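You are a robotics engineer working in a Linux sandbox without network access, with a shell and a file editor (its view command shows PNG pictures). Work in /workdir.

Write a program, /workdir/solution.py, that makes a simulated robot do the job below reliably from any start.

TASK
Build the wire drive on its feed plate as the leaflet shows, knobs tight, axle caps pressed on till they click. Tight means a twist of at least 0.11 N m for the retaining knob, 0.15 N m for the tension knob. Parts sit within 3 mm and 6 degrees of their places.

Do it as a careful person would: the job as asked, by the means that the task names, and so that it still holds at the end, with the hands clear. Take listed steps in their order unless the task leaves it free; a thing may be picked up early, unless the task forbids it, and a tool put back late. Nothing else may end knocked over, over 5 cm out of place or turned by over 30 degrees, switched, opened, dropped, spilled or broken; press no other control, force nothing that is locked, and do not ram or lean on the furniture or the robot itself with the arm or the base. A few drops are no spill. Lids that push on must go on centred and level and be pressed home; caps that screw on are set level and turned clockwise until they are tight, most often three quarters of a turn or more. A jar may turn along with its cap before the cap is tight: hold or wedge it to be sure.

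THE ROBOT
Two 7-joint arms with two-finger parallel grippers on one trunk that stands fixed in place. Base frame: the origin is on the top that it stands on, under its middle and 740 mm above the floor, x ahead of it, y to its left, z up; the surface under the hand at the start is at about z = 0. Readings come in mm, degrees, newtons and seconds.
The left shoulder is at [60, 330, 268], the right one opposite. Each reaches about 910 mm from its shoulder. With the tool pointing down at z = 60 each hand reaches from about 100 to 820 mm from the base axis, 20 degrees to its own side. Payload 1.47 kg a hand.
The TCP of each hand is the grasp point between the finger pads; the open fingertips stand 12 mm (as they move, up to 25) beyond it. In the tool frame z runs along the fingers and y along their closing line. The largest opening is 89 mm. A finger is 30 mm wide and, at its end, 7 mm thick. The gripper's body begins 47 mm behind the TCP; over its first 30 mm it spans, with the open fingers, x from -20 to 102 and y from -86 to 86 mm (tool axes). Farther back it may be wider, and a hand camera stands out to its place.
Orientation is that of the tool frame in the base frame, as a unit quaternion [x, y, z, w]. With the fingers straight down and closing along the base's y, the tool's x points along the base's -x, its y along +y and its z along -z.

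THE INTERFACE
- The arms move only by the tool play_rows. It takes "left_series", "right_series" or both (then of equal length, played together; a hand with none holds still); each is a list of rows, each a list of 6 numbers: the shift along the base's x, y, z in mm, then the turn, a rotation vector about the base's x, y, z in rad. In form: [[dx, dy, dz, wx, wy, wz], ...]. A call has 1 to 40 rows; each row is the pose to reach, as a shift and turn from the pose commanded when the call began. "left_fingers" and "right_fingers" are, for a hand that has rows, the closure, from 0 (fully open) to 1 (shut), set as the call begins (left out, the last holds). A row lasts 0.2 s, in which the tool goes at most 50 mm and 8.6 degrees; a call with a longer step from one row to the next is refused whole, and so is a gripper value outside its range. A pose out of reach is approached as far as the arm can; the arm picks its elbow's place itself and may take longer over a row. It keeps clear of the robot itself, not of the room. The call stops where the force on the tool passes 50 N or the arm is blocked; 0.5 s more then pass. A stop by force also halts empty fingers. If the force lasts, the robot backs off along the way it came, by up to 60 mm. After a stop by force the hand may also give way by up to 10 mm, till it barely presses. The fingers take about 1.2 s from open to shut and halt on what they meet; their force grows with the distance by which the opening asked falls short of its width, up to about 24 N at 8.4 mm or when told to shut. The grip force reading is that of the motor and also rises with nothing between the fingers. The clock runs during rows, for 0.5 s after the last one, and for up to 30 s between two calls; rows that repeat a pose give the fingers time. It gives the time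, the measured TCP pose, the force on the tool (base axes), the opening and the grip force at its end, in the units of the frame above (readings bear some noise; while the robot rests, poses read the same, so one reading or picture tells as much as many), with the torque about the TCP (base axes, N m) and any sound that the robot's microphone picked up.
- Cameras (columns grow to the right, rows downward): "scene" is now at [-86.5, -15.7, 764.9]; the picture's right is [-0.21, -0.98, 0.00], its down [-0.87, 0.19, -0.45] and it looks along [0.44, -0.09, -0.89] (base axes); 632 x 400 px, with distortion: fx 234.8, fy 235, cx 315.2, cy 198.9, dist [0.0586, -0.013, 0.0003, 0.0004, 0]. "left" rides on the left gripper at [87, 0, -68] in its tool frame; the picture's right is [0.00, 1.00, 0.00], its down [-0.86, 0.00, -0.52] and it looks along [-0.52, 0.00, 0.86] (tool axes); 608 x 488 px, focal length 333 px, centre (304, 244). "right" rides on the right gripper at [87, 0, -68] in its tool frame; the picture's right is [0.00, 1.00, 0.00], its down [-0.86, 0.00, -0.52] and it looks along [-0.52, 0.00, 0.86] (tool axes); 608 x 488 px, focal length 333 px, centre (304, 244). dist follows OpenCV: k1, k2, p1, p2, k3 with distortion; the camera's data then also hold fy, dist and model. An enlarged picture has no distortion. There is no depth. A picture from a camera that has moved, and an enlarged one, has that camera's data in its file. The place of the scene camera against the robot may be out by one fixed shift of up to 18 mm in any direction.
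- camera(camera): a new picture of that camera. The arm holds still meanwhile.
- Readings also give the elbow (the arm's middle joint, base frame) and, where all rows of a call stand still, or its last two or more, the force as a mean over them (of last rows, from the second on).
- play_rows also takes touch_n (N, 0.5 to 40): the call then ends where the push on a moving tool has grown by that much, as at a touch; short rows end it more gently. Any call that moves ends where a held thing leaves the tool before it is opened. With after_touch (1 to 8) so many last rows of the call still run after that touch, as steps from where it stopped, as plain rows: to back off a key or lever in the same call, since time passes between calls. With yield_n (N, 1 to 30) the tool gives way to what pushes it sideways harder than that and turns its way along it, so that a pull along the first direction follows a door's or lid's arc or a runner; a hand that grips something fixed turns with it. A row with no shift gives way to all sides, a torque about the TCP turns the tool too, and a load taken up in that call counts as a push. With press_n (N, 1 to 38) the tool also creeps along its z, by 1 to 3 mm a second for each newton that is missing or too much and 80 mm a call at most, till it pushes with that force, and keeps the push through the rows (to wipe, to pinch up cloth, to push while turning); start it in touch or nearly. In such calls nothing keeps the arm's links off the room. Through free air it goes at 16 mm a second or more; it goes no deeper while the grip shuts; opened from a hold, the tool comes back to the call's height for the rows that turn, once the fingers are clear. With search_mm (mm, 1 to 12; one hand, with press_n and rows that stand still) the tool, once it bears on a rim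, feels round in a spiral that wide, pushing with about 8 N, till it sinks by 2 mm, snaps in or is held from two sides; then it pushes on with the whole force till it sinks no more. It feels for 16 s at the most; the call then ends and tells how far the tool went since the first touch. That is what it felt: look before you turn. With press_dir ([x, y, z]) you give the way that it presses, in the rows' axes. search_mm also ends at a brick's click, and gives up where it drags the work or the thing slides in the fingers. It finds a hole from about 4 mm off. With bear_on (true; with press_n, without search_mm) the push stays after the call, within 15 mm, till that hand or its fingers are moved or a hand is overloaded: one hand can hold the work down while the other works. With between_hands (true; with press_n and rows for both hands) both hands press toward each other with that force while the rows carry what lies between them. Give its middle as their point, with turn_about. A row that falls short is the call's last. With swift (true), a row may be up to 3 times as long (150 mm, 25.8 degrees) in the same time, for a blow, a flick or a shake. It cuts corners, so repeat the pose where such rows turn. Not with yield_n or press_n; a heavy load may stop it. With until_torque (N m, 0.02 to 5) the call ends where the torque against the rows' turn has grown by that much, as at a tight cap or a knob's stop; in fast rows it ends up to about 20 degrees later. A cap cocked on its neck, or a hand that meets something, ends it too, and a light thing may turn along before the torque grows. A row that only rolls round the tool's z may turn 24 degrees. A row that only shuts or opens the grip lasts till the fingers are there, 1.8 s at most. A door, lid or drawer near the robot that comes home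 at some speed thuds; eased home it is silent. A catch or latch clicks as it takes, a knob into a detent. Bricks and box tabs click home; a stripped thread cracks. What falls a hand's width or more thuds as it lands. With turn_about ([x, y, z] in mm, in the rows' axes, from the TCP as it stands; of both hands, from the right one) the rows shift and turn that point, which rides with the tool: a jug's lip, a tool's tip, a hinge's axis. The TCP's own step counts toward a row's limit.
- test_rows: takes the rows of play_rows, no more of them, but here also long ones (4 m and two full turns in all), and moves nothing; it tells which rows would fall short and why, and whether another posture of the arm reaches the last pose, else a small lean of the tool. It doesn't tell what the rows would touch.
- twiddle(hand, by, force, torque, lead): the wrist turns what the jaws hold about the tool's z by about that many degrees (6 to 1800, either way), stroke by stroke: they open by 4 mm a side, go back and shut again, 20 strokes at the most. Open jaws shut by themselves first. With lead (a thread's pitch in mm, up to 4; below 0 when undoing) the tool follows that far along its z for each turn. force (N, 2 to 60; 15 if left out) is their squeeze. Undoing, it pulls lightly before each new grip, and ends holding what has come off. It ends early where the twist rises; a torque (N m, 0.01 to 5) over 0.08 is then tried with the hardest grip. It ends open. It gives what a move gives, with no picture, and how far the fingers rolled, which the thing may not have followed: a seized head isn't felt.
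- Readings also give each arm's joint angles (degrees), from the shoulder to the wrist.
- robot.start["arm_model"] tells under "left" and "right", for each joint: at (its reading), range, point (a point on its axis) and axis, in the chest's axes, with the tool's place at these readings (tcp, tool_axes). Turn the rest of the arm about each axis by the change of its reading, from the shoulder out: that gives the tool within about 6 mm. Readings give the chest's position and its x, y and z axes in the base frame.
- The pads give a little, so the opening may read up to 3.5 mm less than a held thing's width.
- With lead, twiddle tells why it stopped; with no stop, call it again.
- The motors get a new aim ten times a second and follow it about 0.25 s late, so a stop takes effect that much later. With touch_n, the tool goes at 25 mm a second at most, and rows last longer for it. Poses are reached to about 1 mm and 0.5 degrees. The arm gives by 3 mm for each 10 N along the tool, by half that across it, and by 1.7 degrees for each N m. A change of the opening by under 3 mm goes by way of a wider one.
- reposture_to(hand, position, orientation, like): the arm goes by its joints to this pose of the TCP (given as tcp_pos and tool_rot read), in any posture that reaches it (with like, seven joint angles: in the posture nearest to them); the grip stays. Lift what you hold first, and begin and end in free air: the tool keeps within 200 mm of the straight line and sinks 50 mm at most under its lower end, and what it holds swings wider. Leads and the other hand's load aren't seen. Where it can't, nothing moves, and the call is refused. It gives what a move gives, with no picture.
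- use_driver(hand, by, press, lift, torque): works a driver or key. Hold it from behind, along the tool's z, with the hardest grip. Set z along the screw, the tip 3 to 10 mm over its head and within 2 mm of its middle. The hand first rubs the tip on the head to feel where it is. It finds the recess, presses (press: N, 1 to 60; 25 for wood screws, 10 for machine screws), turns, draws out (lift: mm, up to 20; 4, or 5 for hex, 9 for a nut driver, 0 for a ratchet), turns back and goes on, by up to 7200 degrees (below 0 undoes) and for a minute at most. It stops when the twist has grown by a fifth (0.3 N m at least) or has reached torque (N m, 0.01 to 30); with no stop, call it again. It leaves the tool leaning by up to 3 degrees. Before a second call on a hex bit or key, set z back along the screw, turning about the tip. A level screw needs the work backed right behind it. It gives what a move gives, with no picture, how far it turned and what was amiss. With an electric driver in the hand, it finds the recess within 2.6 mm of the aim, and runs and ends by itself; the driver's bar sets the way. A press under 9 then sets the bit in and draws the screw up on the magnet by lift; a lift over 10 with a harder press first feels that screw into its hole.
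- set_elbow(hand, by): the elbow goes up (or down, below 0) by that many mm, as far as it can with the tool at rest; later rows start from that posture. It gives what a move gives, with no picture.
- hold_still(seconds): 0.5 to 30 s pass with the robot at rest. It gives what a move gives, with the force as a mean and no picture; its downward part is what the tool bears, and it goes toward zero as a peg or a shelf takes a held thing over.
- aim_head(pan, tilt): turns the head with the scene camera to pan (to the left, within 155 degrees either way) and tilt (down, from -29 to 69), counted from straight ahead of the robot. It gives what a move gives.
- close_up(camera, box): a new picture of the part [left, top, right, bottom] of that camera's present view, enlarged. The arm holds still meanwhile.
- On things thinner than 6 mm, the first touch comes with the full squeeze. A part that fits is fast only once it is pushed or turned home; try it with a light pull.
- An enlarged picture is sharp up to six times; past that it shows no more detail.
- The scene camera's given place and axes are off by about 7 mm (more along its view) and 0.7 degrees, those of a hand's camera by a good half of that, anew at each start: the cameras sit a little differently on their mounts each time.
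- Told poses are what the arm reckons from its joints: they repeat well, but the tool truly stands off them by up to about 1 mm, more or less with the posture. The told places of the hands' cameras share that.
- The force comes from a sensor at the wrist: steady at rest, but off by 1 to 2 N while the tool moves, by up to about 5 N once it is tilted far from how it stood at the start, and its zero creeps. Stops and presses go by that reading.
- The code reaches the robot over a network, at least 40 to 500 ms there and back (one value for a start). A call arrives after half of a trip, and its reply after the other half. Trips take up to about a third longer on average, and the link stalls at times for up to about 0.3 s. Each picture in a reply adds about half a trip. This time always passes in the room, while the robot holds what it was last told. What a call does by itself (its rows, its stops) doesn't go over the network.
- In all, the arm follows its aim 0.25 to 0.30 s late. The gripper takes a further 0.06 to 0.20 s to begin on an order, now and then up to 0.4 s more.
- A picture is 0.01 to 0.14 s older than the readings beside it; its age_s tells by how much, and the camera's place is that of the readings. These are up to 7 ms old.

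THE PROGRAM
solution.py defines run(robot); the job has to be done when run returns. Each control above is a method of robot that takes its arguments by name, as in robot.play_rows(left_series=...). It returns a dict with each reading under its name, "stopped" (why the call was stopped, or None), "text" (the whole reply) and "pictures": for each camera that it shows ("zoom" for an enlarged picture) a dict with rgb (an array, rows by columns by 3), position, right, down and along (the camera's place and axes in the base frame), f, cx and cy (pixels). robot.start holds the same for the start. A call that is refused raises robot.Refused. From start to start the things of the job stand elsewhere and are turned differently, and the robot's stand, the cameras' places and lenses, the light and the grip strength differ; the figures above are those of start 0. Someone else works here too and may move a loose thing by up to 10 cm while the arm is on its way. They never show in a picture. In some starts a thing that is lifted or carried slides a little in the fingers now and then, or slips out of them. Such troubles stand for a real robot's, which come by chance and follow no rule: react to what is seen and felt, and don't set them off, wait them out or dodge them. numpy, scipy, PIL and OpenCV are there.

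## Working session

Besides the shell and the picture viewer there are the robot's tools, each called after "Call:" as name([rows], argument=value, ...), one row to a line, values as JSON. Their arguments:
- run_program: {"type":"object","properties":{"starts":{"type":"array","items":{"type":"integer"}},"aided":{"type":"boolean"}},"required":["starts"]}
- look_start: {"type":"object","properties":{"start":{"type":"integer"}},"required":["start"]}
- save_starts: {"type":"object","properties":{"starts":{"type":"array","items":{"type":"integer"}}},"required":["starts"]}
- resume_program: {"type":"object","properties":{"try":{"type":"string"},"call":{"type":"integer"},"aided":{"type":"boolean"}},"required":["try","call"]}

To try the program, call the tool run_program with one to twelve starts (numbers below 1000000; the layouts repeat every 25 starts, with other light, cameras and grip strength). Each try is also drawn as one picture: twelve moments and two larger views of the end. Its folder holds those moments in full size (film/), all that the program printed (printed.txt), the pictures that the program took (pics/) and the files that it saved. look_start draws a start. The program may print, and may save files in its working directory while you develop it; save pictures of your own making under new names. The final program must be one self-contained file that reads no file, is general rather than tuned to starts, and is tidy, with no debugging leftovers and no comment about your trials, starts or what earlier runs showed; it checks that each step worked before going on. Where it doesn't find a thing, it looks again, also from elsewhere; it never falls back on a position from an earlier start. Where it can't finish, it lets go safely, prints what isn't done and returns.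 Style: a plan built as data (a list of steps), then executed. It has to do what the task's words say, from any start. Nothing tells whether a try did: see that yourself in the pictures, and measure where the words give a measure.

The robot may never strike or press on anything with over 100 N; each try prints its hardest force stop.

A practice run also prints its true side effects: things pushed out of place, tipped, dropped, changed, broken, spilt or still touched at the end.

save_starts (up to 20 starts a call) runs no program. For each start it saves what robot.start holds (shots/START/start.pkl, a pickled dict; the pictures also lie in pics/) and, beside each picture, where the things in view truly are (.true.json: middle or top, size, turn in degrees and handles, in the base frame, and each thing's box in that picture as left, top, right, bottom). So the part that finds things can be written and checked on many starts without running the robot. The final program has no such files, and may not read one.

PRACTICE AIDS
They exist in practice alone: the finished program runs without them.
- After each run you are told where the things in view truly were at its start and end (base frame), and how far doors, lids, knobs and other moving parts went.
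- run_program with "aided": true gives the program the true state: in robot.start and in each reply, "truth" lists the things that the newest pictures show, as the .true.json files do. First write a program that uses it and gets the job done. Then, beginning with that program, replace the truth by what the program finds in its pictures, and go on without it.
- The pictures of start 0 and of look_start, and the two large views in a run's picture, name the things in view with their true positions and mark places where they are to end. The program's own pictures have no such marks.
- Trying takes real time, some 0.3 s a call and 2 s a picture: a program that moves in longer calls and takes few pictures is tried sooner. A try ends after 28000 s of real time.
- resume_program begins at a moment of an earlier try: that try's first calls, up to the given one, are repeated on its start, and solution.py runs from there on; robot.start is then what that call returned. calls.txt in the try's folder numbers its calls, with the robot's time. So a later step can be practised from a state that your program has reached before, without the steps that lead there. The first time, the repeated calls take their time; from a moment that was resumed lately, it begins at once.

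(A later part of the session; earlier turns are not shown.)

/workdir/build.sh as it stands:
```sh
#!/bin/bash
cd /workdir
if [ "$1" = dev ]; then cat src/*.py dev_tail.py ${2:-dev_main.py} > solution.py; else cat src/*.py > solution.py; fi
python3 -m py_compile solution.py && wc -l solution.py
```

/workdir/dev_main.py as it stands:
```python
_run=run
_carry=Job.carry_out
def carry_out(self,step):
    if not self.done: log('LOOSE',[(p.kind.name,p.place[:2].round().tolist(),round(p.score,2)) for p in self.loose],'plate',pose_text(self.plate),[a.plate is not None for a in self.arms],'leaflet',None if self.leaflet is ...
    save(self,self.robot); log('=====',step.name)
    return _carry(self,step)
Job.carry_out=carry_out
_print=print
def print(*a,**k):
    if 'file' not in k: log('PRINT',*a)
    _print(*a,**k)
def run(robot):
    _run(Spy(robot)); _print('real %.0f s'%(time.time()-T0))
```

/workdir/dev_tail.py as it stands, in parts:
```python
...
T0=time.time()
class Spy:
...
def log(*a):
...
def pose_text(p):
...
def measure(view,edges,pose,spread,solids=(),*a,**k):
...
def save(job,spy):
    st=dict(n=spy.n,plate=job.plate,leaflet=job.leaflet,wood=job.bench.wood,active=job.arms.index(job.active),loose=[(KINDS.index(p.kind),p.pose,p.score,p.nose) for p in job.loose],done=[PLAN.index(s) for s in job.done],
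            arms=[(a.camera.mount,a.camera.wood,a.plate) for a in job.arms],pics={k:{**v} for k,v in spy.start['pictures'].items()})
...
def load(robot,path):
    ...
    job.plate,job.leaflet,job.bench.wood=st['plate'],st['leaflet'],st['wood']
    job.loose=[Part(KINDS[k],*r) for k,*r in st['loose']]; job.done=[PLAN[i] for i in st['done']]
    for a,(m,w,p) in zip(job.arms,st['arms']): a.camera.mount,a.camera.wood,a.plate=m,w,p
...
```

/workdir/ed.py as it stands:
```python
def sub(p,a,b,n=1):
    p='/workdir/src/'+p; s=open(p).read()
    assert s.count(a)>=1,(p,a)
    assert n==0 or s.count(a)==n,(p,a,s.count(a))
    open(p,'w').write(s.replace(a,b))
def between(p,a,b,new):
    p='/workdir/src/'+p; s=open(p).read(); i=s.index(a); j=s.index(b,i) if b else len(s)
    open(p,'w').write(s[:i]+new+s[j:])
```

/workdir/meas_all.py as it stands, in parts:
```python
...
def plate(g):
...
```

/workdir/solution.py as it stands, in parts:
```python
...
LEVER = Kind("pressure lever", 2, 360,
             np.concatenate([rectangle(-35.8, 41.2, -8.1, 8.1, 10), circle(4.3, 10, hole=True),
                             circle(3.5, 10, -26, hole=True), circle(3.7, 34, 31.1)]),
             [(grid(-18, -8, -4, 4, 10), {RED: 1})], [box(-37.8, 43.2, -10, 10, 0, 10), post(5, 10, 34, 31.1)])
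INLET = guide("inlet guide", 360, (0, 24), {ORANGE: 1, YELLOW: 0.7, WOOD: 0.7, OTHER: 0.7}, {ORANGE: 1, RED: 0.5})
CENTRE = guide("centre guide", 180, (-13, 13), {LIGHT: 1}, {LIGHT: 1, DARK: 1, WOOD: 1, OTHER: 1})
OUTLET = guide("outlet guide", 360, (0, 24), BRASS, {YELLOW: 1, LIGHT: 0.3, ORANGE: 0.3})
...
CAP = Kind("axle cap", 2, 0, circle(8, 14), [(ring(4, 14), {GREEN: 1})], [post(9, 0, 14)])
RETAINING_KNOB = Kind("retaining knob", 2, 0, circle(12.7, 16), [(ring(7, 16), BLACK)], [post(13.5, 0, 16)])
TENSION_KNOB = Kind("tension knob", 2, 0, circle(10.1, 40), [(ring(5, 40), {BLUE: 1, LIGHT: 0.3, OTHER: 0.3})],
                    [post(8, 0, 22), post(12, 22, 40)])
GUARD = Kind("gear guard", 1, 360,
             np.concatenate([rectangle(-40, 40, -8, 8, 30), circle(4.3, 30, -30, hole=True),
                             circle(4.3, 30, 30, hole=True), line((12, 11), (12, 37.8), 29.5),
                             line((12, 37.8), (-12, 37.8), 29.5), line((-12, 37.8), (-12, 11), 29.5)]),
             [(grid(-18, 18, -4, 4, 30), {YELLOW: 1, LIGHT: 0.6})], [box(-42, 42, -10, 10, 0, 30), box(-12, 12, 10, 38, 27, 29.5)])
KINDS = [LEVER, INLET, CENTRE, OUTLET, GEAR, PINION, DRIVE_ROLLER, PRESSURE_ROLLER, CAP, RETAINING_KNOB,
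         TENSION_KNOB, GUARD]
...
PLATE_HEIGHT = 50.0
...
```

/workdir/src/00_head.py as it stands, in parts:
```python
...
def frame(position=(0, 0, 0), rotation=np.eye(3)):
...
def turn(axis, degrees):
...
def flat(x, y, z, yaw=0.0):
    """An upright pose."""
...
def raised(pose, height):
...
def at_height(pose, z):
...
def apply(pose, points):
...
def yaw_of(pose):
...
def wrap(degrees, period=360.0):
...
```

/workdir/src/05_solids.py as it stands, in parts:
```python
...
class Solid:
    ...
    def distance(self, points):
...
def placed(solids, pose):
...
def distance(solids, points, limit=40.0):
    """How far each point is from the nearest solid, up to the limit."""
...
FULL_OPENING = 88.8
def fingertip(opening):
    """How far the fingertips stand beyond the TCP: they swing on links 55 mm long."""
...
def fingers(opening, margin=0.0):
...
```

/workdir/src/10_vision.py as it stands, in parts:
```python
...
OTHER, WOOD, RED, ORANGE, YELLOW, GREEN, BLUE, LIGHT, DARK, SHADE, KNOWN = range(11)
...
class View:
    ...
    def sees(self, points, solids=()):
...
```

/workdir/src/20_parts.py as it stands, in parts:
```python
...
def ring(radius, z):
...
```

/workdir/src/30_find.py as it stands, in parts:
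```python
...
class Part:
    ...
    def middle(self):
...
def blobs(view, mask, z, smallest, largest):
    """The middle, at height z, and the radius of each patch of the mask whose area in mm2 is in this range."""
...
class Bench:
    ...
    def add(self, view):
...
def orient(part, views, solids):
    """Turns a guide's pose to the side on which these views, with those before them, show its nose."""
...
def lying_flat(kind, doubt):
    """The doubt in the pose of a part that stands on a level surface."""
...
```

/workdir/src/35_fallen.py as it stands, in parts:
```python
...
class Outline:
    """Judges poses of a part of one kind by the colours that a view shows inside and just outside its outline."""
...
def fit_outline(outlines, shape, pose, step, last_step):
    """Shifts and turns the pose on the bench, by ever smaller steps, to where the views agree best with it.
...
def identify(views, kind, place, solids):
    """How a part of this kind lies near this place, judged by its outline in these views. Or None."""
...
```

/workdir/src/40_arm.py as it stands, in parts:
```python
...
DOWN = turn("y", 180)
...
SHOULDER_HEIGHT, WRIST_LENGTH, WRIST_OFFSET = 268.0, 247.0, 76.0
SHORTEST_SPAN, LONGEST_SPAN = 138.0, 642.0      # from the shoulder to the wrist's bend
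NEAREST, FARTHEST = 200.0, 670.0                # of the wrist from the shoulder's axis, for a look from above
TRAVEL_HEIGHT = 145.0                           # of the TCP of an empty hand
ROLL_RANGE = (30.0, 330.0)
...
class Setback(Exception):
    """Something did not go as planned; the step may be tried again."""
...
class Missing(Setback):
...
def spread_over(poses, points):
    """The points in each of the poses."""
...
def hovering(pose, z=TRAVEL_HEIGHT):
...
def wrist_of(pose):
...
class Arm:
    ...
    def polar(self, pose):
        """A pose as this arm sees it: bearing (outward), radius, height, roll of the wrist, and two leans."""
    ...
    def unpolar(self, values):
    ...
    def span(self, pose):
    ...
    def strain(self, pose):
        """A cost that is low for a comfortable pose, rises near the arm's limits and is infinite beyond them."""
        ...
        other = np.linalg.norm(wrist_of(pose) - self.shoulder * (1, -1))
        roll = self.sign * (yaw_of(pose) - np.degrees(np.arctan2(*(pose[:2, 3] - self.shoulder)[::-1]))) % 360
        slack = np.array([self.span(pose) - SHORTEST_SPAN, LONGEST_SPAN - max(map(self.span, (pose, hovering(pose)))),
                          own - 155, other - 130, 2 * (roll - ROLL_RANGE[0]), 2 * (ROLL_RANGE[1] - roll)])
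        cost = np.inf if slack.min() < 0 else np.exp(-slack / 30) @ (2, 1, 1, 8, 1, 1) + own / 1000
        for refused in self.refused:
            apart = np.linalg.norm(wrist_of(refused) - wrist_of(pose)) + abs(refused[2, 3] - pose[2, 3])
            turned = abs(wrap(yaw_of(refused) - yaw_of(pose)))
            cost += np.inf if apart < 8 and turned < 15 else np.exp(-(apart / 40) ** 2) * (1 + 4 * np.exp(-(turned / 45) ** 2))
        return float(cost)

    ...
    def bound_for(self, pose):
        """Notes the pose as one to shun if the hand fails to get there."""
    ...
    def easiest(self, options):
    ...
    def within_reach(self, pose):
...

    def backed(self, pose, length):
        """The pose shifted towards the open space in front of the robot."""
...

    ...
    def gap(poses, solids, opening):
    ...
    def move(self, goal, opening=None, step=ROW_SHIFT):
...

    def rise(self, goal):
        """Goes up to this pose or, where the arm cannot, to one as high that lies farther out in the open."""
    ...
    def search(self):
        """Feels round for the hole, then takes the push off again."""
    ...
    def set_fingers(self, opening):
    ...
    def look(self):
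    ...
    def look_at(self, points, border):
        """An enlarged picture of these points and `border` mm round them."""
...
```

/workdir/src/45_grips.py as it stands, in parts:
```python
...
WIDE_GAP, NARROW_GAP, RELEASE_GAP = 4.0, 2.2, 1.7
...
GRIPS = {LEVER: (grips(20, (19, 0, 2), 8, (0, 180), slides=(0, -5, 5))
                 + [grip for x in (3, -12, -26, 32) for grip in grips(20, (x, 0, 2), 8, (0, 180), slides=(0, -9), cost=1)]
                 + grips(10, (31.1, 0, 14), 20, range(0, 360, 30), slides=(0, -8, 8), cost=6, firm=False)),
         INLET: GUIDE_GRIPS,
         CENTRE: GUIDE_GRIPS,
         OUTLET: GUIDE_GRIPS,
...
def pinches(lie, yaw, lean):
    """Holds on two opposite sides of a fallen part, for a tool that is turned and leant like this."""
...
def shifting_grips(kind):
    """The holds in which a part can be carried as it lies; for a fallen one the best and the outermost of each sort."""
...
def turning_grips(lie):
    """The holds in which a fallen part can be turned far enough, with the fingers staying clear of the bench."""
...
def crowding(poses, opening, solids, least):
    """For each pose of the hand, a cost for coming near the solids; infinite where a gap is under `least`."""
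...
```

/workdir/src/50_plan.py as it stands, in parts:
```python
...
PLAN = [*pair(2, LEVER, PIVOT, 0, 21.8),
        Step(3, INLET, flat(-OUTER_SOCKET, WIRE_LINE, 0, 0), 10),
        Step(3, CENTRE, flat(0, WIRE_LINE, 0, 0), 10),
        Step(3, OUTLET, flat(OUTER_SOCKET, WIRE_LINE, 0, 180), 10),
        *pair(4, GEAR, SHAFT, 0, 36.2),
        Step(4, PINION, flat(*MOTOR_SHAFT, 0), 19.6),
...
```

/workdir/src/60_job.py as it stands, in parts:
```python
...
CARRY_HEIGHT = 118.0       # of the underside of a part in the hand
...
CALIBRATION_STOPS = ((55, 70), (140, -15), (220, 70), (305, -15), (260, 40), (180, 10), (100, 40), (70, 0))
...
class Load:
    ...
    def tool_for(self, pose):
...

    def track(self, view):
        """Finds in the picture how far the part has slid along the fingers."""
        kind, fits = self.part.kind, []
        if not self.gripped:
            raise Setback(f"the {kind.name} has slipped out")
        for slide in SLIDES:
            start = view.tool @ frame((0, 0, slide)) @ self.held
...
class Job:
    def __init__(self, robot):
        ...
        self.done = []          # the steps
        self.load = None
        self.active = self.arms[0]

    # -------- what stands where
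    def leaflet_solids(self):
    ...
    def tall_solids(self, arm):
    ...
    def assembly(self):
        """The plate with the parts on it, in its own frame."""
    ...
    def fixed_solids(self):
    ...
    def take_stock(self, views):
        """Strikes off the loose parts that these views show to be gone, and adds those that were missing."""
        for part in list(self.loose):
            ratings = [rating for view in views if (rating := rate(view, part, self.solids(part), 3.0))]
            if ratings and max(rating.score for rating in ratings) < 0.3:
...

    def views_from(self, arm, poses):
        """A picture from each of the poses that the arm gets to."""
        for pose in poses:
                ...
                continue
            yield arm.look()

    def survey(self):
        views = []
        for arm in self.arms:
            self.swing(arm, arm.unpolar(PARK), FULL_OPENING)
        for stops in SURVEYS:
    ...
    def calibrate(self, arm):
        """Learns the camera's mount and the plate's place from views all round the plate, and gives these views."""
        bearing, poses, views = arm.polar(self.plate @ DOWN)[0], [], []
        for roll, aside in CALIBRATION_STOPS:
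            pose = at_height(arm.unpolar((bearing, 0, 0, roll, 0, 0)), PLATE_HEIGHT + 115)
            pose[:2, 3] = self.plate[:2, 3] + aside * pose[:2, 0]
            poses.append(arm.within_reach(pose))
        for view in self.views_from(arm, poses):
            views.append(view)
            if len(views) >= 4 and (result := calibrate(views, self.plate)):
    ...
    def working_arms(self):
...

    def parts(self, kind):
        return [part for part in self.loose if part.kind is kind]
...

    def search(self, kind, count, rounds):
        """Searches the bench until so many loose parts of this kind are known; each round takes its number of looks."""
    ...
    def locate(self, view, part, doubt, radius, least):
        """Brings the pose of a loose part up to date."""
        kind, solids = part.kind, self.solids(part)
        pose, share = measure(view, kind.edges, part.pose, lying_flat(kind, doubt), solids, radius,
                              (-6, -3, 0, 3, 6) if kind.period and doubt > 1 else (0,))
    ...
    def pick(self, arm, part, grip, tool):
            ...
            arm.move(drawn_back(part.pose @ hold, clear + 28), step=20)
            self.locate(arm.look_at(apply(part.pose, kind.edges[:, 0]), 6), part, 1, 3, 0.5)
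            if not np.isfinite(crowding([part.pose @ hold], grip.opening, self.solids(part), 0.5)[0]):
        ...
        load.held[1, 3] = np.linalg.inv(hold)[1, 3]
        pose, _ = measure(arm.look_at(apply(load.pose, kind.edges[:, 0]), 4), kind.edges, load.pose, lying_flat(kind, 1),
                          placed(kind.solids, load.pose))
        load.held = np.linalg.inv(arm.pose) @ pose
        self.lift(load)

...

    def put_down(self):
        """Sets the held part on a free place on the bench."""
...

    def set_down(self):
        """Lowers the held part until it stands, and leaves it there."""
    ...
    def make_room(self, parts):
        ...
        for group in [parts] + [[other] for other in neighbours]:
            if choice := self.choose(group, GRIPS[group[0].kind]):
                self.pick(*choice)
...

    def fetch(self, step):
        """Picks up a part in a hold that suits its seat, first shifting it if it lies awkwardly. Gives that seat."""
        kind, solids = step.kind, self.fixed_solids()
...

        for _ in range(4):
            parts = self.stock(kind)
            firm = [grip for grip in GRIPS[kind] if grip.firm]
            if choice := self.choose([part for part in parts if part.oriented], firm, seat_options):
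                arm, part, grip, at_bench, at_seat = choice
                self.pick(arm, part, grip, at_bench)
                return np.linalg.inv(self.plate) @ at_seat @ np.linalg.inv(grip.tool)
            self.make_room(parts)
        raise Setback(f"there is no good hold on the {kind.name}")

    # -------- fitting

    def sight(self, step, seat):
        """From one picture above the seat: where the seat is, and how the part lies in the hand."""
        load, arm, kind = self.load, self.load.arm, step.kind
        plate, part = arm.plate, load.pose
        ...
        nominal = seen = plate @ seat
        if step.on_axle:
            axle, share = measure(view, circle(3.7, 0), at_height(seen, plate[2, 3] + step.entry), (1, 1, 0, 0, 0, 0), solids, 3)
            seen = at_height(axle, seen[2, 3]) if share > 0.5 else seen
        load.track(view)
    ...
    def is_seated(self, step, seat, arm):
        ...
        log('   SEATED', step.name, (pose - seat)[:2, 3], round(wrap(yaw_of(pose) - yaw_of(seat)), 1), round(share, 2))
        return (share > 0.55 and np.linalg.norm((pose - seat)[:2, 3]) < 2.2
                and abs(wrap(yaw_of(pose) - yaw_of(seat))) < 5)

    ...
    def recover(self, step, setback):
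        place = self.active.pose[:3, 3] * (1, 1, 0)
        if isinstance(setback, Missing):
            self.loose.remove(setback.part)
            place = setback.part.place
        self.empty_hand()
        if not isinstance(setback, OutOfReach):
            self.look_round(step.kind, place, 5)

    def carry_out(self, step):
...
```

```bash
cd /workdir && cat > e1.py <<'EOF'
from ed import sub, between
J='src/60_job.py'; A='src/40_arm.py'
sub(J,'''        self.load = None
        self.active = self.arms[0]
''','''        self.upset = set()      # the kinds of which a part may have fallen over
        self.load = None
        self.active = self.arms[0]
''')
sub(J,'''        for part in list(self.loose):
            ratings =''','''        for part in [part for part in self.loose if part.upright]:
            ratings =''')
sub(J,'''    def views_from(self, arm, poses):
        """A picture from each of the poses that the arm gets to."""''','''    def views_from(self, arm, poses, detail=None):
        """A picture from each of the poses that the arm gets to, enlarged round the points of a detail."""''')
sub(J,'''            yield arm.look()
''','''            yield arm.look() if detail is None else arm.look_at(detail, 0)
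''')
sub(J,'''        bearing, poses, views = arm.polar(self.plate @ DOWN)[0], [], []
        for roll, aside in CALIBRATION_STOPS:
            pose = at_height(arm.unpolar((bearing, 0, 0, roll, 0, 0)), PLATE_HEIGHT + 115)
            pose[:2, 3] = self.plate[:2, 3] + aside * pose[:2, 0]
            poses.append(arm.within_reach(pose))
        for view in self.views_from(arm, poses):
''','''        views = []
        for view in self.views_from(arm, [arm.over(self.plate[:3, 3], 115, *stop) for stop in CALIBRATION_STOPS]):
''')
sub(A,'''    def backed(self, pose, length):''','''    def over(self, place, height, roll, aside):
        """An upright pose so high over this place and so far from it towards the camera's side."""
        pose = self.unpolar((self.polar(frame(place) @ DOWN)[0], 0, 0, roll, 0, 0))
        pose[:3, 3] = place + aside * pose[:3, 0] + (0, 0, height)
        return self.within_reach(pose)

    def backed(self, pose, length):''')
between(J,'''    def parts(self, kind):''','''    def search(self, kind, count, rounds):''','''    def handiest_arms(self, place):
        return sorted(self.working_arms(), key=lambda arm: arm.parked * 200 + np.linalg.norm(arm.shoulder - place[:2]))

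    def parts(self, kind):
        return [part for part in self.loose if part.kind.whole is kind]

    def missing(self, kind):
        return kind.count - len(self.parts(kind)) - sum(step.kind is kind for step in self.done)

    def close_views(self, place):
        """Enlarged views of this place on the bench from different sides."""
        for rolls, arm in itertools.product(((60, 180, 300), (240, 120)), self.handiest_arms(place)):
            poses = [pose for pose in (arm.over(place, 150, roll, 60) for roll in rolls)
                     if arm.gap([pose], self.tall_solids(arm), FULL_OPENING) > 10
                     and np.linalg.norm(pose[:2, 3] - 60 * pose[:2, 0] - place[:2]) < 50]
            views = self.views_from(arm, poses, place + ring(60, 10))
            yield from (view for view in views if view.sees(place + ring(15, 10), self.fixed_solids()).mean() > 0.5)

    def examine(self, kind, place, guess=None):
        """Finds out how the part near this place lies. A guess that it is upright stands unless it is disproved."""
        self.loose = [part for part in self.loose if part is not guess]
        views = list(itertools.islice(self.close_views(place * (1, 1, 0)), 3))
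        part = identify(views, kind, place, self.solids()) if views else None
        if guess and guess.upright and guess.score and (not part or part.upright):
            part = guess
        if part:
            orient(part, views, self.solids())
            self.loose.append(part)
        return part

    def look_round(self, kind, place, tries):
        """Looks at the bench round this place from several sides, until the parts of this kind are accounted for."""
        thorough = tries > 1 or kind in self.upset
        for arm in self.handiest_arms(place):
            for view in self.views_from(arm, self.lookouts(arm, place)):
                known = list(self.loose)
                self.bench.add(view)
                self.take_stock([view])
                for part in [part for part in self.loose if part not in known and part.kind in self.upset]:
                    self.examine(part.kind, part.middle, part)
                for spot in Outline(view, kind, self.solids()).blobs() if thorough else ():
                    if self.missing(kind) > 0 and self.in_region(spot) and identify([view], kind, spot, self.solids()):
                        self.examine(kind, spot)
                tries -= 1
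                if not tries or (self.missing(kind) <= 0 and all(part.oriented for part in self.parts(kind))):
                    return

''')
sub(J,'''        """Brings the pose of a loose part up to date."""
        kind, solids = part.kind, self.solids(part)
''','''        """Brings the pose of a loose part up to date; that of a fallen one is only checked."""
        kind, solids = part.kind, self.solids(part)
        if not part.upright:
            fit, share = fit_outline([Outline(view, kind.whole, solids)], kind, part.pose, 2, 0.5)
            log('   CHECK', (fit.middle - part.middle)[:2], round(wrap(yaw_of(fit.pose) - yaw_of(part.pose)), 1), round(share, 2))
            if share < least - 0.1 or np.linalg.norm(fit.middle - part.middle) > radius + 1:
                raise Missing(part)
            return
''')
sub(J,'''arm.look_at(apply(part.pose, kind.edges[:, 0]), 6), part, 1, 3, 0.5)''','''arm.look_at(part.marks, 6), part, 1, 3, 0.5)''')
sub(J,'''        pose, _ = measure(arm.look_at(apply(load.pose, kind.edges[:, 0]), 4), kind.edges, load.pose, lying_flat(kind, 1),
                          placed(kind.solids, load.pose))
        load.held = np.linalg.inv(arm.pose) @ pose
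''','''        if part.upright:
            pose, _ = measure(arm.look_at(part.marks, 4), kind.edges, load.pose, lying_flat(kind, 1),
                              placed(kind.solids, load.pose))
            load.held = np.linalg.inv(arm.pose) @ pose
''')
between(J,'''    def put_down(self):''','''    def set_down(self):''','''    def resting_poses(self, load):
        """Poses of the tool that set the held part on a free place, where a fallen one can be turned; each with its cost."""
        kind, solids = load.part.kind, self.solids()
        bulky = self.leaflet_solids() + placed(self.assembly(), self.plate)
        next_grips = [] if load.part.upright else turning_grips(kind)[:1]
        for cost, place in self.free_places()[:60]:
            rests = [flat(*place, yaw) for yaw in range(0, 360, 30)]
            tools = [load.tool_for(rest) for rest in rests]
            costs = cost + crowding(tools, load.grip.width + 2 * WIDE_GAP, solids, 4.0)
            costs += [sum(load.arm.strain(rest @ grip.tool) for grip in next_grips) for rest in rests]
            wrists = spread_over(tools, np.array([[0, 0, -WRIST_LENGTH]]))[:, 0]
            yield from itertools.compress(zip(costs, tools), distance(bulky, wrists, 2 * WRIST_ROOM) > WRIST_ROOM)

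    def put_down(self):
        """Sets the held part on a free place on the bench."""
        load, arm, part = self.load, self.load.arm, self.load.part
        options = list(self.resting_poses(load))
        for _ in range(12):
            cost, tool = arm.easiest(options)
            if not np.isfinite(cost):
                break
            if self.can_visit(arm, tool, raised(tool, CARRY_HEIGHT)):
                with arm.bound_for(tool):
                    self.travel(arm, raised(tool, CARRY_HEIGHT))
                    arm.move(raised(tool, 50), step=25)
                load.check()
                self.set_down()
                if part.kind.whole in self.upset and not self.examine(part.kind.whole, part.middle, part):
                    raise Setback(f"the {part.kind.name} is not seen where it was put down")
                return
            arm.refused.append(tool)
        arm.refused.clear()
        raise Setback(f"there is no place to put the {part.kind.name} down")

''')
sub(J,'''    def track(self, view):
        """Finds in the picture how far the part has slid along the fingers."""
        kind, fits = self.part.kind, []
        if not self.gripped:
            raise Setback(f"the {kind.name} has slipped out")
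''','''    def check(self):
        if not self.gripped:
            raise Setback(f"the {self.part.kind.name} has slipped out")

    def track(self, view):
        """Finds in the picture how far the part has slid along the fingers."""
        kind, fits = self.part.kind, []
        self.check()
''')
sub(J,'''self.choose(group, GRIPS[group[0].kind]):''','''self.choose(group, shifting_grips(group[0].kind)):''')
sub(J,'''    def fetch(self, step):
        """Picks up a part in a hold that suits its seat, first shifting it if it lies awkwardly. Gives that seat."""''','''    def stand_up(self, part):
        """Turns a fallen part into its next lie, or first shifts it to where that can be done."""
        self.upset.add(part.kind.whole)
        if not (choice := self.choose([part], turning_grips(part.kind))):
            return self.make_room([part])
        self.pick(*choice)
        part.kind, part.score = part.kind.next, 0.0
        self.load.held = np.linalg.inv(self.load.grip.turned)
        self.put_down()

    def fetch(self, step):
        """Picks up a part in a hold that suits its seat, first righting or shifting it if need be. Gives that seat."""''')
sub(J,'''        for _ in range(4):
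            parts = self.stock(kind)
            firm = [grip for grip in GRIPS[kind] if grip.firm]
            if choice := self.choose([part for part in parts if part.oriented], firm, seat_options):
                arm, part, grip, at_bench, at_seat = choice
                self.pick(arm, part, grip, at_bench)
                return np.linalg.inv(self.plate) @ at_seat @ np.linalg.inv(grip.tool)
            self.make_room(parts)
''','''        firm = [grip for grip in GRIPS[kind] if grip.firm]
        for _ in range(8):
            parts = self.stock(kind)
            standing = [part for part in parts if part.upright]
            if not standing:
                self.stand_up(parts[0])
            elif choice := self.choose([part for part in standing if part.oriented], firm, seat_options):
                arm, part, grip, at_bench, at_seat = choice
                self.pick(arm, part, grip, at_bench)
                return np.linalg.inv(self.plate) @ at_seat @ np.linalg.inv(grip.tool)
            else:
                self.make_room(standing)
''')
sub(J,'''                if step.on_axle:
                    arm.move(frame((nominal - seen)[:3, 3] * (1, 1, 0)) @ arm.pose)
''','''                if step.on_axle:
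                    arm.settle(frame((nominal - seen)[:3, 3] * (1, 1, 0)) @ arm.pose)
''')
sub(A,'''    def rise(self, goal):''','''    def settle(self, goal):
        """Goes to a pose close by, in several moves if the arm sticks."""
        for _ in range(3):
            if np.linalg.norm((self.pose - goal)[:3, 3]) > 0.6:
                self.move(goal)

    def rise(self, goal):''')
sub(J,'''        return (share > 0.55 and np.linalg.norm((pose - seat)[:2, 3]) < 2.2
''','''        return (share > 0.55 and np.linalg.norm((pose - seat)[:2, 3]) < (3.2 if step.on_axle else 2.2)
''')
sub(J,'''        place = self.active.pose[:3, 3] * (1, 1, 0)
        if isinstance(setback, Missing):
            self.loose.remove(setback.part)
            place = setback.part.place
        self.empty_hand()
        if not isinstance(setback, OutOfReach):
            self.look_round(step.kind, place, 5)
''','''        """Empties the hand, and looks for the part that was being handled."""
        kind, place = step.kind, self.active.pose[:3, 3] * (1, 1, 0)
        if isinstance(setback, Missing):
            self.loose.remove(setback.part)
            kind, place = setback.part.kind.whole, setback.part.place
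        elif self.load:
            kind, place = self.load.part.kind.whole, self.load.part.place
            self.upset.add(kind)
        self.empty_hand()
        if self.missing(kind) > 0 or isinstance(setback, Obstructed) and not isinstance(setback, OutOfReach):
            self.look_round(kind, place, 5)
''')
sub(A,'''SHORTEST_SPAN, LONGEST_SPAN''','''WRIST_ROOM = 125.0                              # that the wrist's housings need round the tool's axis
SHORTEST_SPAN, LONGEST_SPAN''') if False else None
sub(A,'''NEAREST, FARTHEST = 200.0''','''WRIST_ROOM = 125.0                              # what the wrist's housings need round the tool's axis
NEAREST, FARTHEST = 200.0''')
sub(A,'''        roll = self.sign * (yaw_of(pose) - np.degrees(np.arctan2(*(pose[:2, 3] - self.shoulder)[::-1]))) % 360
        slack = np.array([self.span(pose) - SHORTEST_SPAN, LONGEST_SPAN - max(map(self.span, (pose, hovering(pose)))),
                          own - 155, other - 130, 2 * (roll - ROLL_RANGE[0]), 2 * (ROLL_RANGE[1] - roll)])
        cost = np.inf if slack.min() < 0 else np.exp(-slack / 30) @ (2, 1, 1, 8, 1, 1) + own / 1000
''','''        roll = self.sign * (yaw_of(pose) - np.degrees(np.arctan2(*(pose[:2, 3] - self.shoulder)[::-1]))) % 360
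        outward = pose[:2, 2] @ (wrist_of(pose) - self.shoulder) / own
        bend_height = pose[2, 3] - WRIST_LENGTH * pose[2, 2] - WRIST_OFFSET * outward
        slack = np.array([self.span(pose) - SHORTEST_SPAN, LONGEST_SPAN - max(map(self.span, (pose, hovering(pose)))),
                          own - 155, other - 130, 2 * (roll - ROLL_RANGE[0]), 2 * (ROLL_RANGE[1] - roll),
                          2 * (bend_height - 105)])
        cost = np.inf if slack.min() < 0 else np.exp(-slack / 30) @ (2, 1, 1, 8, 1, 1, 1) + own / 1000
''')
sub('dev_tail.py','KINDS.index(p.kind)','(KINDS+LIES).index(p.kind)')
sub('dev_tail.py','Part(KINDS[k],*r)','Part((KINDS+LIES)[k],*r)')
EOF
python3 e1.py && ./build.sh dev && ls runs | tail -5 && ls runs/$(ls runs | tail -1) | head -30; grep -n "LOOSE" runs/*/log.txt | tail -2 | cut -c1-900
```

```text
runs/039_start7/log.txt:86:LOOSE [('pressure roller', [266.0, -175.0], np.float64(1.09)), ('pressure roller', [219.0, 129.0], np.float64(1.07)), ('drive roller', [309.0, -250.0], np.float64(1.0)), ('drive roller', [147.0, 105.0], np.float64(1.0)), ('gear guard', [404.0, 196.0], np.float64(0.97)), ('motor pinion', [411.0, 97.0], np.float64(0.94)), ('outlet guide', [350.0, 35.0], np.float64(0.92)), ('centre guide', [56.0, -65.0], np.float64(0.91)), ('pressure lever', [397.0, -102.0], np.float64(0.89)), ('tension knob', [233.0, 256.0], np.float64(0.87)), ('tension knob', [144.0, -218.0], np.float64(0.86)), ('inlet guide', [400.0, -277.0], np.float64(0.84)), ('pressure lever', [332.0, 380.0], np.float64(0.8)), ('axle cap', [454.0, -319.0], np.float64(0.8)), ('carrier gear', [409.0, -403.0], np.float64(0.79)), ('retaining knob', [66.0, -194.0], np.float64(0.77)), ('carrier gear', [332.0, 114.
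runs/039_start8/log.txt:78:LOOSE [('pressure roller', [415.0, 247.0], np.float64(1.09)), ('pressure roller', [526.0, 241.0], np.float64(1.05)), ('drive roller', [452.0, -194.0], np.float64(0.99)), ('drive roller', [468.0, 336.0], np.float64(0.98)), ('motor pinion', [190.0, 237.0], np.float64(0.92)), ('gear guard', [445.0, 436.0], np.float64(0.91)), ('tension knob', [351.0, -101.0], np.float64(0.9)), ('centre guide', [240.0, -223.0], np.float64(0.89)), ('carrier gear', [151.0, 114.0], np.float64(0.86)), ('axle cap', [311.0, 38.0], np.float64(0.85)), ('pressure lever', [174.0, -23.0], np.float64(0.83)), ('tension knob', [92.0, 479.0], np.float64(0.82)), ('carrier gear', [343.0, 397.0], np.float64(0.82)), ('inlet guide', [508.0, 54.0], np.float64(0.8)), ('outlet guide', [184.0, -127.0], np.float64(0.79)), ('pressure lever', [239.0, 442.0], np.float64(0.78)), ('retaining knob', [441.0, 505.0Traceback (most recent call last):
  File "/workdir/e1.py", line 3, in <module>
    sub(J,'''        self.load = None
    ~~~^^^^^^^^^^^^^^^^^^^^^^^^^^^^^^
            self.active = self.arms[0]
            ^^^^^^^^^^^^^^^^^^^^^^^^^^
    ...<2 lines>...
            self.active = self.arms[0]
            ^^^^^^^^^^^^^^^^^^^^^^^^^^
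    ''')
    ^^^^
  File "/workdir/ed.py", line 2, in sub
    p='/workdir/src/'+p; s=open(p).read()
                           ~~~~^^^
FileNotFoundError: [Errno 2] No such file or directory: '/workdir/src/src/60_job.py'
```

```bash
cd /workdir && sed -i "s#J='src/60_job.py'; A='src/40_arm.py'#J='60_job.py'; A='40_arm.py'#; s#^sub('dev_tail.py'#sub('../dev_tail.py'#" e1.py && python3 e1.py && ./build.sh dev && cat ed.py lg.sh && ls runs/039_start7 | head -8; grep -n "== state" runs/039_start7/log.txt | head -3; grep -n "== state" runs/039_start14/log.txt | tail -3; grep -n "== state" runs/039_start8/log.txt | tail -2;grep -n "== state" runs/039_start13/log.txt | tail -2;grep -n "== state" runs/039_start17/log.txt | tail -2; grep -n PRINT runs/039_start{14,8,13,17}/log.txt | cut -c1-200
```

```text
2094 solution.py
def sub(p,a,b,n=1):
    p='/workdir/src/'+p; s=open(p).read()
    assert s.count(a)>=1,(p,a)
    assert n==0 or s.count(a)==n,(p,a,s.count(a))
    open(p,'w').write(s.replace(a,b))
def between(p,a,b,new):
    p='/workdir/src/'+p; s=open(p).read(); i=s.index(a); j=s.index(b,i) if b else len(s)
    open(p,'w').write(s[:i]+new+s[j:])
#!/bin/bash
# lg.sh RUN pattern before after
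grep -m1 -n -B$3 -A$4 -e "$2" runs/$1/log.txt | grep -v "COLOUR\|find_parts" | sed -E 's/^[0-9]+[-:]//; s/ r[0-9]+ / /; s/ Mz [-0-9.]+//; s/stopped in row/st/; s/the force on the tool changed by as much as was asked; the */TOUCH/; s/_fingers//; s/tilt \[ ?-?0\. +-?0\.\]//g; s/\{\} //; s/every row is in reach/ok/' | { if [ -z "$J" ]; then sed -E 's/ J [-0-9 ]+ w/ w/'; else cat; fi; } | cut -c1-${5:-200}
calls.txt
film
film.png
log.txt
m001.jpg
m002.jpg
m003.jpg
m004.jpg
87:== state 0 call 48
125:== state 1 call 72
166:== state 2 call 99
718:== state 14 call 415
785:== state 15 call 453
838:== state 16 call 491
817:== state 16 call 477
871:== state 17 call 516
213:== state 3 call 130
255:== state 4 call 151
749:== state 14 call 433
804:== state 15 call 473
runs/039_start14/log.txt:215:PRINT step 3: inlet guide on the wire-in side: the right hand was stopped: stopped in row 12 (right hand): the held thing left the tool; the commanded pose is now the meas
runs/039_start14/log.txt:390:PRINT step 4: carrier gear on the torch side: the carrier gear is not where it was
runs/039_start14/log.txt:857:PRINT step 9: tension knob on the wire-in side: the right hand was stopped: stopped in row 13 (right hand): the held thing left the tool; the commanded pose is now the mea
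runs/039_start14/log.txt:876:PRINT step 9: tension knob on the wire-in side: the tension knob is not where it was
runs/039_start14/log.txt:899:PRINT step 9: tension knob on the wire-in side: the tension knob is not where it was
runs/039_start14/log.txt:921:PRINT step 9: tension knob on the wire-in side: the tension knob is not where it was
runs/039_start14/log.txt:947:PRINT step 9: tension knob on the wire-in side: the tension knob is not where it was
runs/039_start14/log.txt:974:PRINT step 9: tension knob on the wire-in side: the tension knob is not where it was
runs/039_start14/log.txt:997:PRINT step 9: tension knob on the wire-in side: the tension knob is not where it was
runs/039_start14/log.txt:1019:PRINT step 9: tension knob on the wire-in side: the tension knob is not where it was
runs/039_start14/log.txt:1020:PRINT Stopping: step 9: tension knob on the wire-in side failed 8 times
runs/039_start14/log.txt:1023:PRINT Not done: step 9: tension knob on the wire-in side; step 9: tension knob on the torch side; step 10: gear guard
runs/039_start8/log.txt:97:PRINT step 2: pressure lever on the wire-in side: the left hand was stopped: stopped in row 8 (left hand): the held thing left the tool; the commanded pose is now the measur
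runs/039_start8/log.txt:911:PRINT step 9: tension knob on the torch side: the left hand was stopped: stopped in row 11 (left hand): the held thing left the tool; the commanded pose is now the measured
runs/039_start8/log.txt:926:PRINT step 9: tension knob on the torch side: the tension knob is not where it was
runs/039_start8/log.txt:946:PRINT step 9: tension knob on the torch side: the tension knob is not where it was
runs/039_start8/log.txt:966:PRINT step 9: tension knob on the torch side: the tension knob is not where it was
runs/039_start8/log.txt:986:PRINT step 9: tension knob on the torch side: the tension knob is not where it was
runs/039_start8/log.txt:1006:PRINT step 9: tension knob on the torch side: the tension knob is not where it was
runs/039_start8/log.txt:1026:PRINT step 9: tension knob on the torch side: the tension knob is not where it was
runs/039_start8/log.txt:1046:PRINT step 9: tension knob on the torch side: the tension knob is not where it was
runs/039_start8/log.txt:1047:PRINT Stopping: step 9: tension knob on the torch side failed 8 times
runs/039_start8/log.txt:1050:PRINT Not done: step 9: tension knob on the torch side; step 10: gear guard
runs/039_start13/log.txt:273:PRINT step 3: outlet guide on the torch side: the right hand was stopped: stopped in row 8 (right hand): the held thing left the tool; the commanded pose is now the measur
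runs/039_start13/log.txt:294:PRINT step 3: outlet guide on the torch side: the outlet guide is not where it was
runs/039_start13/log.txt:309:PRINT step 3: outlet guide on the torch side: the outlet guide is not where it was
runs/039_start13/log.txt:327:PRINT step 3: outlet guide on the torch side: the outlet guide is not where it was
runs/039_start13/log.txt:349:PRINT step 3: outlet guide on the torch side: the outlet guide is not where it was
runs/039_start13/log.txt:367:PRINT step 3: outlet guide on the torch side: the outlet guide is not where it was
runs/039_start13/log.txt:394:PRINT step 3: outlet guide on the torch side: the outlet guide is not where it was
runs/039_start13/log.txt:413:PRINT step 3: outlet guide on the torch side: the outlet guide is not where it was
runs/039_start13/log.txt:414:PRINT Stopping: step 3: outlet guide on the torch side failed 8 times
runs/039_start13/log.txt:417:PRINT Not done: step 3: outlet guide on the torch side; step 4: carrier gear on the wire-in side; step 4: carrier gear on the torch side; step 4: motor pinion; step 5: dri
runs/039_start17/log.txt:95:PRINT step 2: pressure lever on the wire-in side: the pressure lever is not where it was
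runs/039_start17/log.txt:491:PRINT step 5: drive roller on the wire-in side: the left hand was stopped: stopped in row 8 (left hand): the held thing left the tool; the commanded pose is now the measur
runs/039_start17/log.txt:823:PRINT step 8: retaining knob on the torch side: the left hand was stopped: stopped in row 15 (left hand): the held thing left the tool; the commanded pose is now the measu
runs/039_start17/log.txt:903:PRINT step 8: retaining knob on the torch side: the retaining knob does not go home
runs/039_start17/log.txt:989:PRINT step 8: retaining knob on the torch side: the retaining knob does not go home
runs/039_start17/log.txt:1074:PRINT step 8: retaining knob on the torch side: the retaining knob does not go home
runs/039_start17/log.txt:1159:PRINT step 8: retaining knob on the torch side: the retaining knob does not go home
runs/039_start17/log.txt:1274:PRINT step 8: retaining knob on the torch side: the retaining knob does not go home
runs/039_start17/log.txt:1362:PRINT step 8: retaining knob on the torch side: the retaining knob does not go home
runs/039_start17/log.txt:1447:PRINT step 8: retaining knob on the torch side: the retaining knob does not go home
runs/039_start17/log.txt:1448:PRINT Stopping: step 8: retaining knob on the torch side failed 8 times
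runs/039_start17/log.txt:1458:PRINT Not done: step 8: retaining knob on the torch side; step 9: tension knob on the wire-in side; step 9: tension knob on the torch side; step 10: gear guard
```

```bash
cd /workdir && cat > dev_res.py <<'EOF'


def run(robot):
    path,n=open('/workdir/resume.txt').read().split()
    job,spy=load(robot,'/workdir/runs/'+path)
    try:
        for step in [s for s in PLAN if s not in job.done][:int(n)]:
            job.carry_out(step)
    except (Setback, Impasse) as error:
        print(f"Stopping: {error}")
    job.stand_clear()
    _print('done',len(job.done),'real %.0f s'%(time.time()-T0))
EOF
echo "039_start13/state04.pkl 1" > resume.txt; ./build.sh dev dev_res.py
```

```text
2093 solution.py
```

Call:
resume_program(try="039_start13", call=151)

```text
start 13: the program crashed; ended at 300 s after 22 calls; force stops 0; side effects: none; picture: runs/040_start13/film.png
truly, at the start (base frame, mm): pressure lever middle [402.0, 75.0, 17.0], turned -109.0 degrees; carrier gear middle [86.0, 179.0, 5.0], turned 150.0 degrees; grooved drive roller middle [397.0, 294.0, 8.0], turned 113.0 degrees; smooth pressure roller middle [428.0, -140.0, 8.0], turned 48.0 degrees; pressure lever middle [201.0, -375.0, 17.0], turned 174.0 degrees; carrier gear middle [451.0, -270.0, 5.0], turned 108.0 degrees; grooved drive roller middle [476.0, -13.0, 8.0], turned -87.0 degrees; smooth pressure roller middle [613.0, -343.0, 8.0], turned 151.0 degrees; motor pinion middle [241.0, 312.0, 13.0], turned 172.0 degrees; inlet guide middle [547.0, -164.0, 18.0], turned -75.0 degrees; centre guide middle [444.0, -86.0, 18.0], turned 20.0 degrees; outlet guide middle [201.0, -144.0, 18.0], turned 31.0 degrees; gear guard middle [207.0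, 131.0, 15.0], turned -157.0 degrees; retaining knob middle [305.0, 139.0, 8.0], turned 48.0 degrees; tension knob middle [548.0, 37.0, 20.0], turned -167.0 degrees; axle cap middle [543.0, 269.0, 7.0], turned 99.0 degrees
truly, at the end (base frame, mm): pressure lever middle [340.0, 51.0, 67.0], turned 90.0 degrees; carrier gear middle [86.0, 179.0, 5.0], turned 150.0 degrees; grooved drive roller middle [397.0, 294.0, 8.0], turned 113.0 degrees; smooth pressure roller middle [428.0, -140.0, 8.0], turned 48.0 degrees; pressure lever middle [341.0, -71.0, 67.0], turned -90.0 degrees; carrier gear middle [451.0, -270.0, 5.0], turned 108.0 degrees; grooved drive roller middle [476.0, -13.0, 8.0], turned -87.0 degrees; smooth pressure roller middle [613.0, -343.0, 8.0], turned 151.0 degrees; motor pinion middle [241.0, 312.0, 13.0], turned 172.0 degrees; inlet guide middle [320.0, 57.0, 68.0], turned -90.0 degrees; centre guide middle [320.0, -10.0, 68.0], turned 90.0 degrees; outlet guide middle [225.0, -128.0, 16.0], turned 30.0 degrees; gear guard middle [207.0, 131.0, 15.0], turned -157.0 degrees; retaining knob middle [305.0, 139.0, 8.0], turned 48.0 degrees; tension knob middle [548.0, 37.0, 20.0], turned -167.0 degrees; axle cap middle [543.0, 269.0, 7.0], turned 99.0 degrees
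step 3: outlet guide on the torch side: the right hand was stopped: stopped in row 8 (right hand): the held thing left the tool; the commanded pose is now the measured one
Traceback (most recent call last):
  File "solution.py", line 2089, in run
    job.carry_out(step)
    ~~~~~~~~~~~~~^^^^^^
  File "solution.py", line 1995, in carry_out
    self.recover(step, setback)
    ~~~~~~~~~~~~^^^^^^^^^^^^^^^
  File "solution.py", line 1986, in recover
    self.look_round(kind, place, 5)
    ~~~~~~~~~~~~~~~^^^^^^^^^^^^^^^^
  File "solution.py", line 1621, in look_round
    self.examine(part.kind, part.middle, part)
    ~~~~~~~~~~~~^^^^^^^^^^^^^^^^^^^^^^^^^^^^^^
  File "solution.py", line 1604, in examine
    part = identify(views, kind, place, self.solids()) if views else None
           ~~~~~~~~^^^^^^^^^^^^^^^^^^^^^^^^^^^^^^^^^^^
  File "solution.py", line 880, in identify
    outlines, fits = [Outline(view, kind, solids) for view in views], []
                      ~~~~~~~^^^^^^^^^^^^^^^^^^^^
  File "solution.py", line 817, in __init__
    self.view, self.colours = view, np.select([known, shade], [KNOWN, SHADE], view.colours).astype(np.uint8)
                                    ~~~~~~~~~^^^^^^^^^^^^^^^^^^^^^^^^^^^^^^^^^^^^^^^^^^^^^^
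TypeError: Cannot cast array data from dtype('int64') to dtype('uint8') according to the rule 'same_kind'
```

```bash
cd /workdir && python3 - <<'EOF'
from ed import sub
sub('35_fallen.py','''        self.view, self.colours = view, np.select([known, shade], [KNOWN, SHADE], view.colours).astype(np.uint8)
''','''        self.view, self.colours = view, view.colours.copy()
        self.colours[shade], self.colours[known] = SHADE, KNOWN
''')
EOF
./build.sh dev dev_res.py
```

```text
2094 solution.py
```

Call:
resume_program(try="039_start13", call=151)

```text
start 13: the program crashed; ended at 301 s after 25 calls; force stops 0; side effects: none; picture: runs/041_start13/film.png
truly, at the start (base frame, mm): pressure lever middle [402.0, 75.0, 17.0], turned -109.0 degrees; carrier gear middle [86.0, 179.0, 5.0], turned 150.0 degrees; grooved drive roller middle [397.0, 294.0, 8.0], turned 113.0 degrees; smooth pressure roller middle [428.0, -140.0, 8.0], turned 48.0 degrees; pressure lever middle [201.0, -375.0, 17.0], turned 174.0 degrees; carrier gear middle [451.0, -270.0, 5.0], turned 108.0 degrees; grooved drive roller middle [476.0, -13.0, 8.0], turned -87.0 degrees; smooth pressure roller middle [613.0, -343.0, 8.0], turned 151.0 degrees; motor pinion middle [241.0, 312.0, 13.0], turned 172.0 degrees; inlet guide middle [547.0, -164.0, 18.0], turned -75.0 degrees; centre guide middle [444.0, -86.0, 18.0], turned 20.0 degrees; outlet guide middle [201.0, -144.0, 18.0], turned 31.0 degrees; gear guard middle [207.0, 131.0, 15.0], turned -157.0 degrees; retaining knob middle [305.0, 139.0, 8.0], turned 48.0 degrees; tension knob middle [548.0, 37.0, 20.0], turned -167.0 degrees; axle cap middle [543.0, 269.0, 7.0], turned 99.0 degrees
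truly, at the end (base frame, mm): pressure lever middle [340.0, 51.0, 67.0], turned 90.0 degrees; carrier gear middle [86.0, 179.0, 5.0], turned 150.0 degrees; grooved drive roller middle [397.0, 294.0, 8.0], turned 113.0 degrees; smooth pressure roller middle [428.0, -140.0, 8.0], turned 48.0 degrees; pressure lever middle [341.0, -71.0, 67.0], turned -90.0 degrees; carrier gear middle [451.0, -270.0, 5.0], turned 108.0 degrees; grooved drive roller middle [476.0, -13.0, 8.0], turned -87.0 degrees; smooth pressure roller middle [613.0, -343.0, 8.0], turned 151.0 degrees; motor pinion middle [241.0, 312.0, 13.0], turned 172.0 degrees; inlet guide middle [320.0, 57.0, 68.0], turned -90.0 degrees; centre guide middle [320.0, -10.0, 68.0], turned 90.0 degrees; outlet guide middle [320.0, -77.0, 68.0], turned -90.0 degrees; gear guard middle [207.0, 131.0, 15.0], turned -157.0 degrees; retaining knob middle [305.0, 139.0, 8.0], turned 48.0 degrees; tension knob middle [548.0, 37.0, 20.0], turned -167.0 degrees; axle cap middle [543.0, 269.0, 7.0], turned 99.0 degrees
Traceback (most recent call last):
  File "solution.py", line 2094, in run
    _print('done',len(job.done),'real %.0f s'%(time.time()-T0))
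    ^^^^^^
NameError: name '_print' is not defined. Did you mean: 'print'?
```

```bash
cd /workdir && cat dev_main.py | head -3; python3 - <<'EOF'
s=open('dev_main.py').read()
i=s.index('def run(robot):')
open('dev_tail.py','a').write(s[:i])
open('dev_main.py','w').write(s[i:])
EOF
cat > dev_tort.py <<'EOF'

RNG=np.random.default_rng(0)
TORT=set(); INV=set(); CUR=[None]
_fit=Job.fit
def fit(self,step):
    CUR[0]=step
    return _fit(self,step)
Job.fit=fit
_lift=Job.lift
def lift(self,load):
    _lift(self,load)
    step=CUR[0]; arm=load.arm
    if step in TORT or not load.part.upright or load.part.kind is not step.kind or (step.kind.count==2 and step.seat[0,3]>0 and step.kind not in (CAP,RETAINING_KNOB,TENSION_KNOB)): return
    TORT.add(step)
    places=self.free_places()[:60]
    for _ in range(60):
        place=places[RNG.integers(len(places))][1]
        side=step.kind in (LEVER,GUARD) or (step.kind in (INLET,OUTLET,CENTRE) and RNG.random()<0.5)
        lean=(RNG.choice([-50,50]),0) if side else (0,RNG.uniform(50,70))
        tool=flat(place[0],place[1],RNG.uniform(75,100)+25*side,RNG.uniform(0,360))@turn('x',lean[0])@turn('y',lean[1])@DOWN
        above=at_height(tool,150)
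        if arm.strain(tool)<2.5 and np.isfinite(crowding([tool],88.8,self.solids(),8.0)[0]) and distance(self.leaflet_solids()+placed(self.assembly(),self.plate),apply(tool,[(0,0,-247)]),250.)[0]>125 and self.can_visit(arm,tool,above):
            self.travel(arm,above); arm.move(tool)
            arm.set_fingers(load.grip.width+16)
            load.part.pose=flat(*place)
            log('TORTURE',step.name,lean,pose_text(tool))
            arm.move(above)
            raise Setback('torture')
Job.lift=lift
_stand=Job.stand_up
def stand_up(self,part):
    step=CUR[0]; lie=part.kind
    log('STAND',lie.name,lie.tilt,lie.spin,pose_text(part.pose),[ (t['name'],t.get('middle')) for t in (self.robot.truth or []) if 'middle' in t and np.linalg.norm(np.array(t['middle'][:2])-part.middle[:2])<25],part.middle)
    if step not in INV and lie.tilt==90 and lie.whole in (CAP,RETAINING_KNOB,TENSION_KNOB,GUARD) and RNG.random()<0.5:
        INV.add(step)
        pts=apply(turn('y',-80),np.vstack(lie.corners)); standing=frame((-pts[:,0].mean(),0,-pts[:,2].min()))@turn('y',-80)
        gs=[]
        for g in pinches(lie,180,-20):
            g.turned=standing@g.tool
            if apply(g.turned,[(x,0,fingertip(g.width)) for x in(-16,16)])[:,2].min()>0: gs.append(g)
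        if gs and (choice:=self.choose([part],sorted(gs,key=lambda g:g.cost)[:3])):
            log('INVERT'); self.pick(*choice); part.kind,part.score=lie.whole,0.0; self.load.held=np.linalg.inv(self.load.grip.turned); return self.put_down()
    return _stand(self,part)
Job.stand_up=stand_up
def run(robot):
    global RNG
    RNG=np.random.default_rng(int(abs(robot.start['left_tcp_pos'][0])*10))
    _run(Spy(robot)); _print('real %.0f s'%(time.time()-T0))
EOF
./build.sh dev dev_tort.py
```

```text
_run=run
_carry=Job.carry_out
def carry_out(self,step):
2141 solution.py
```

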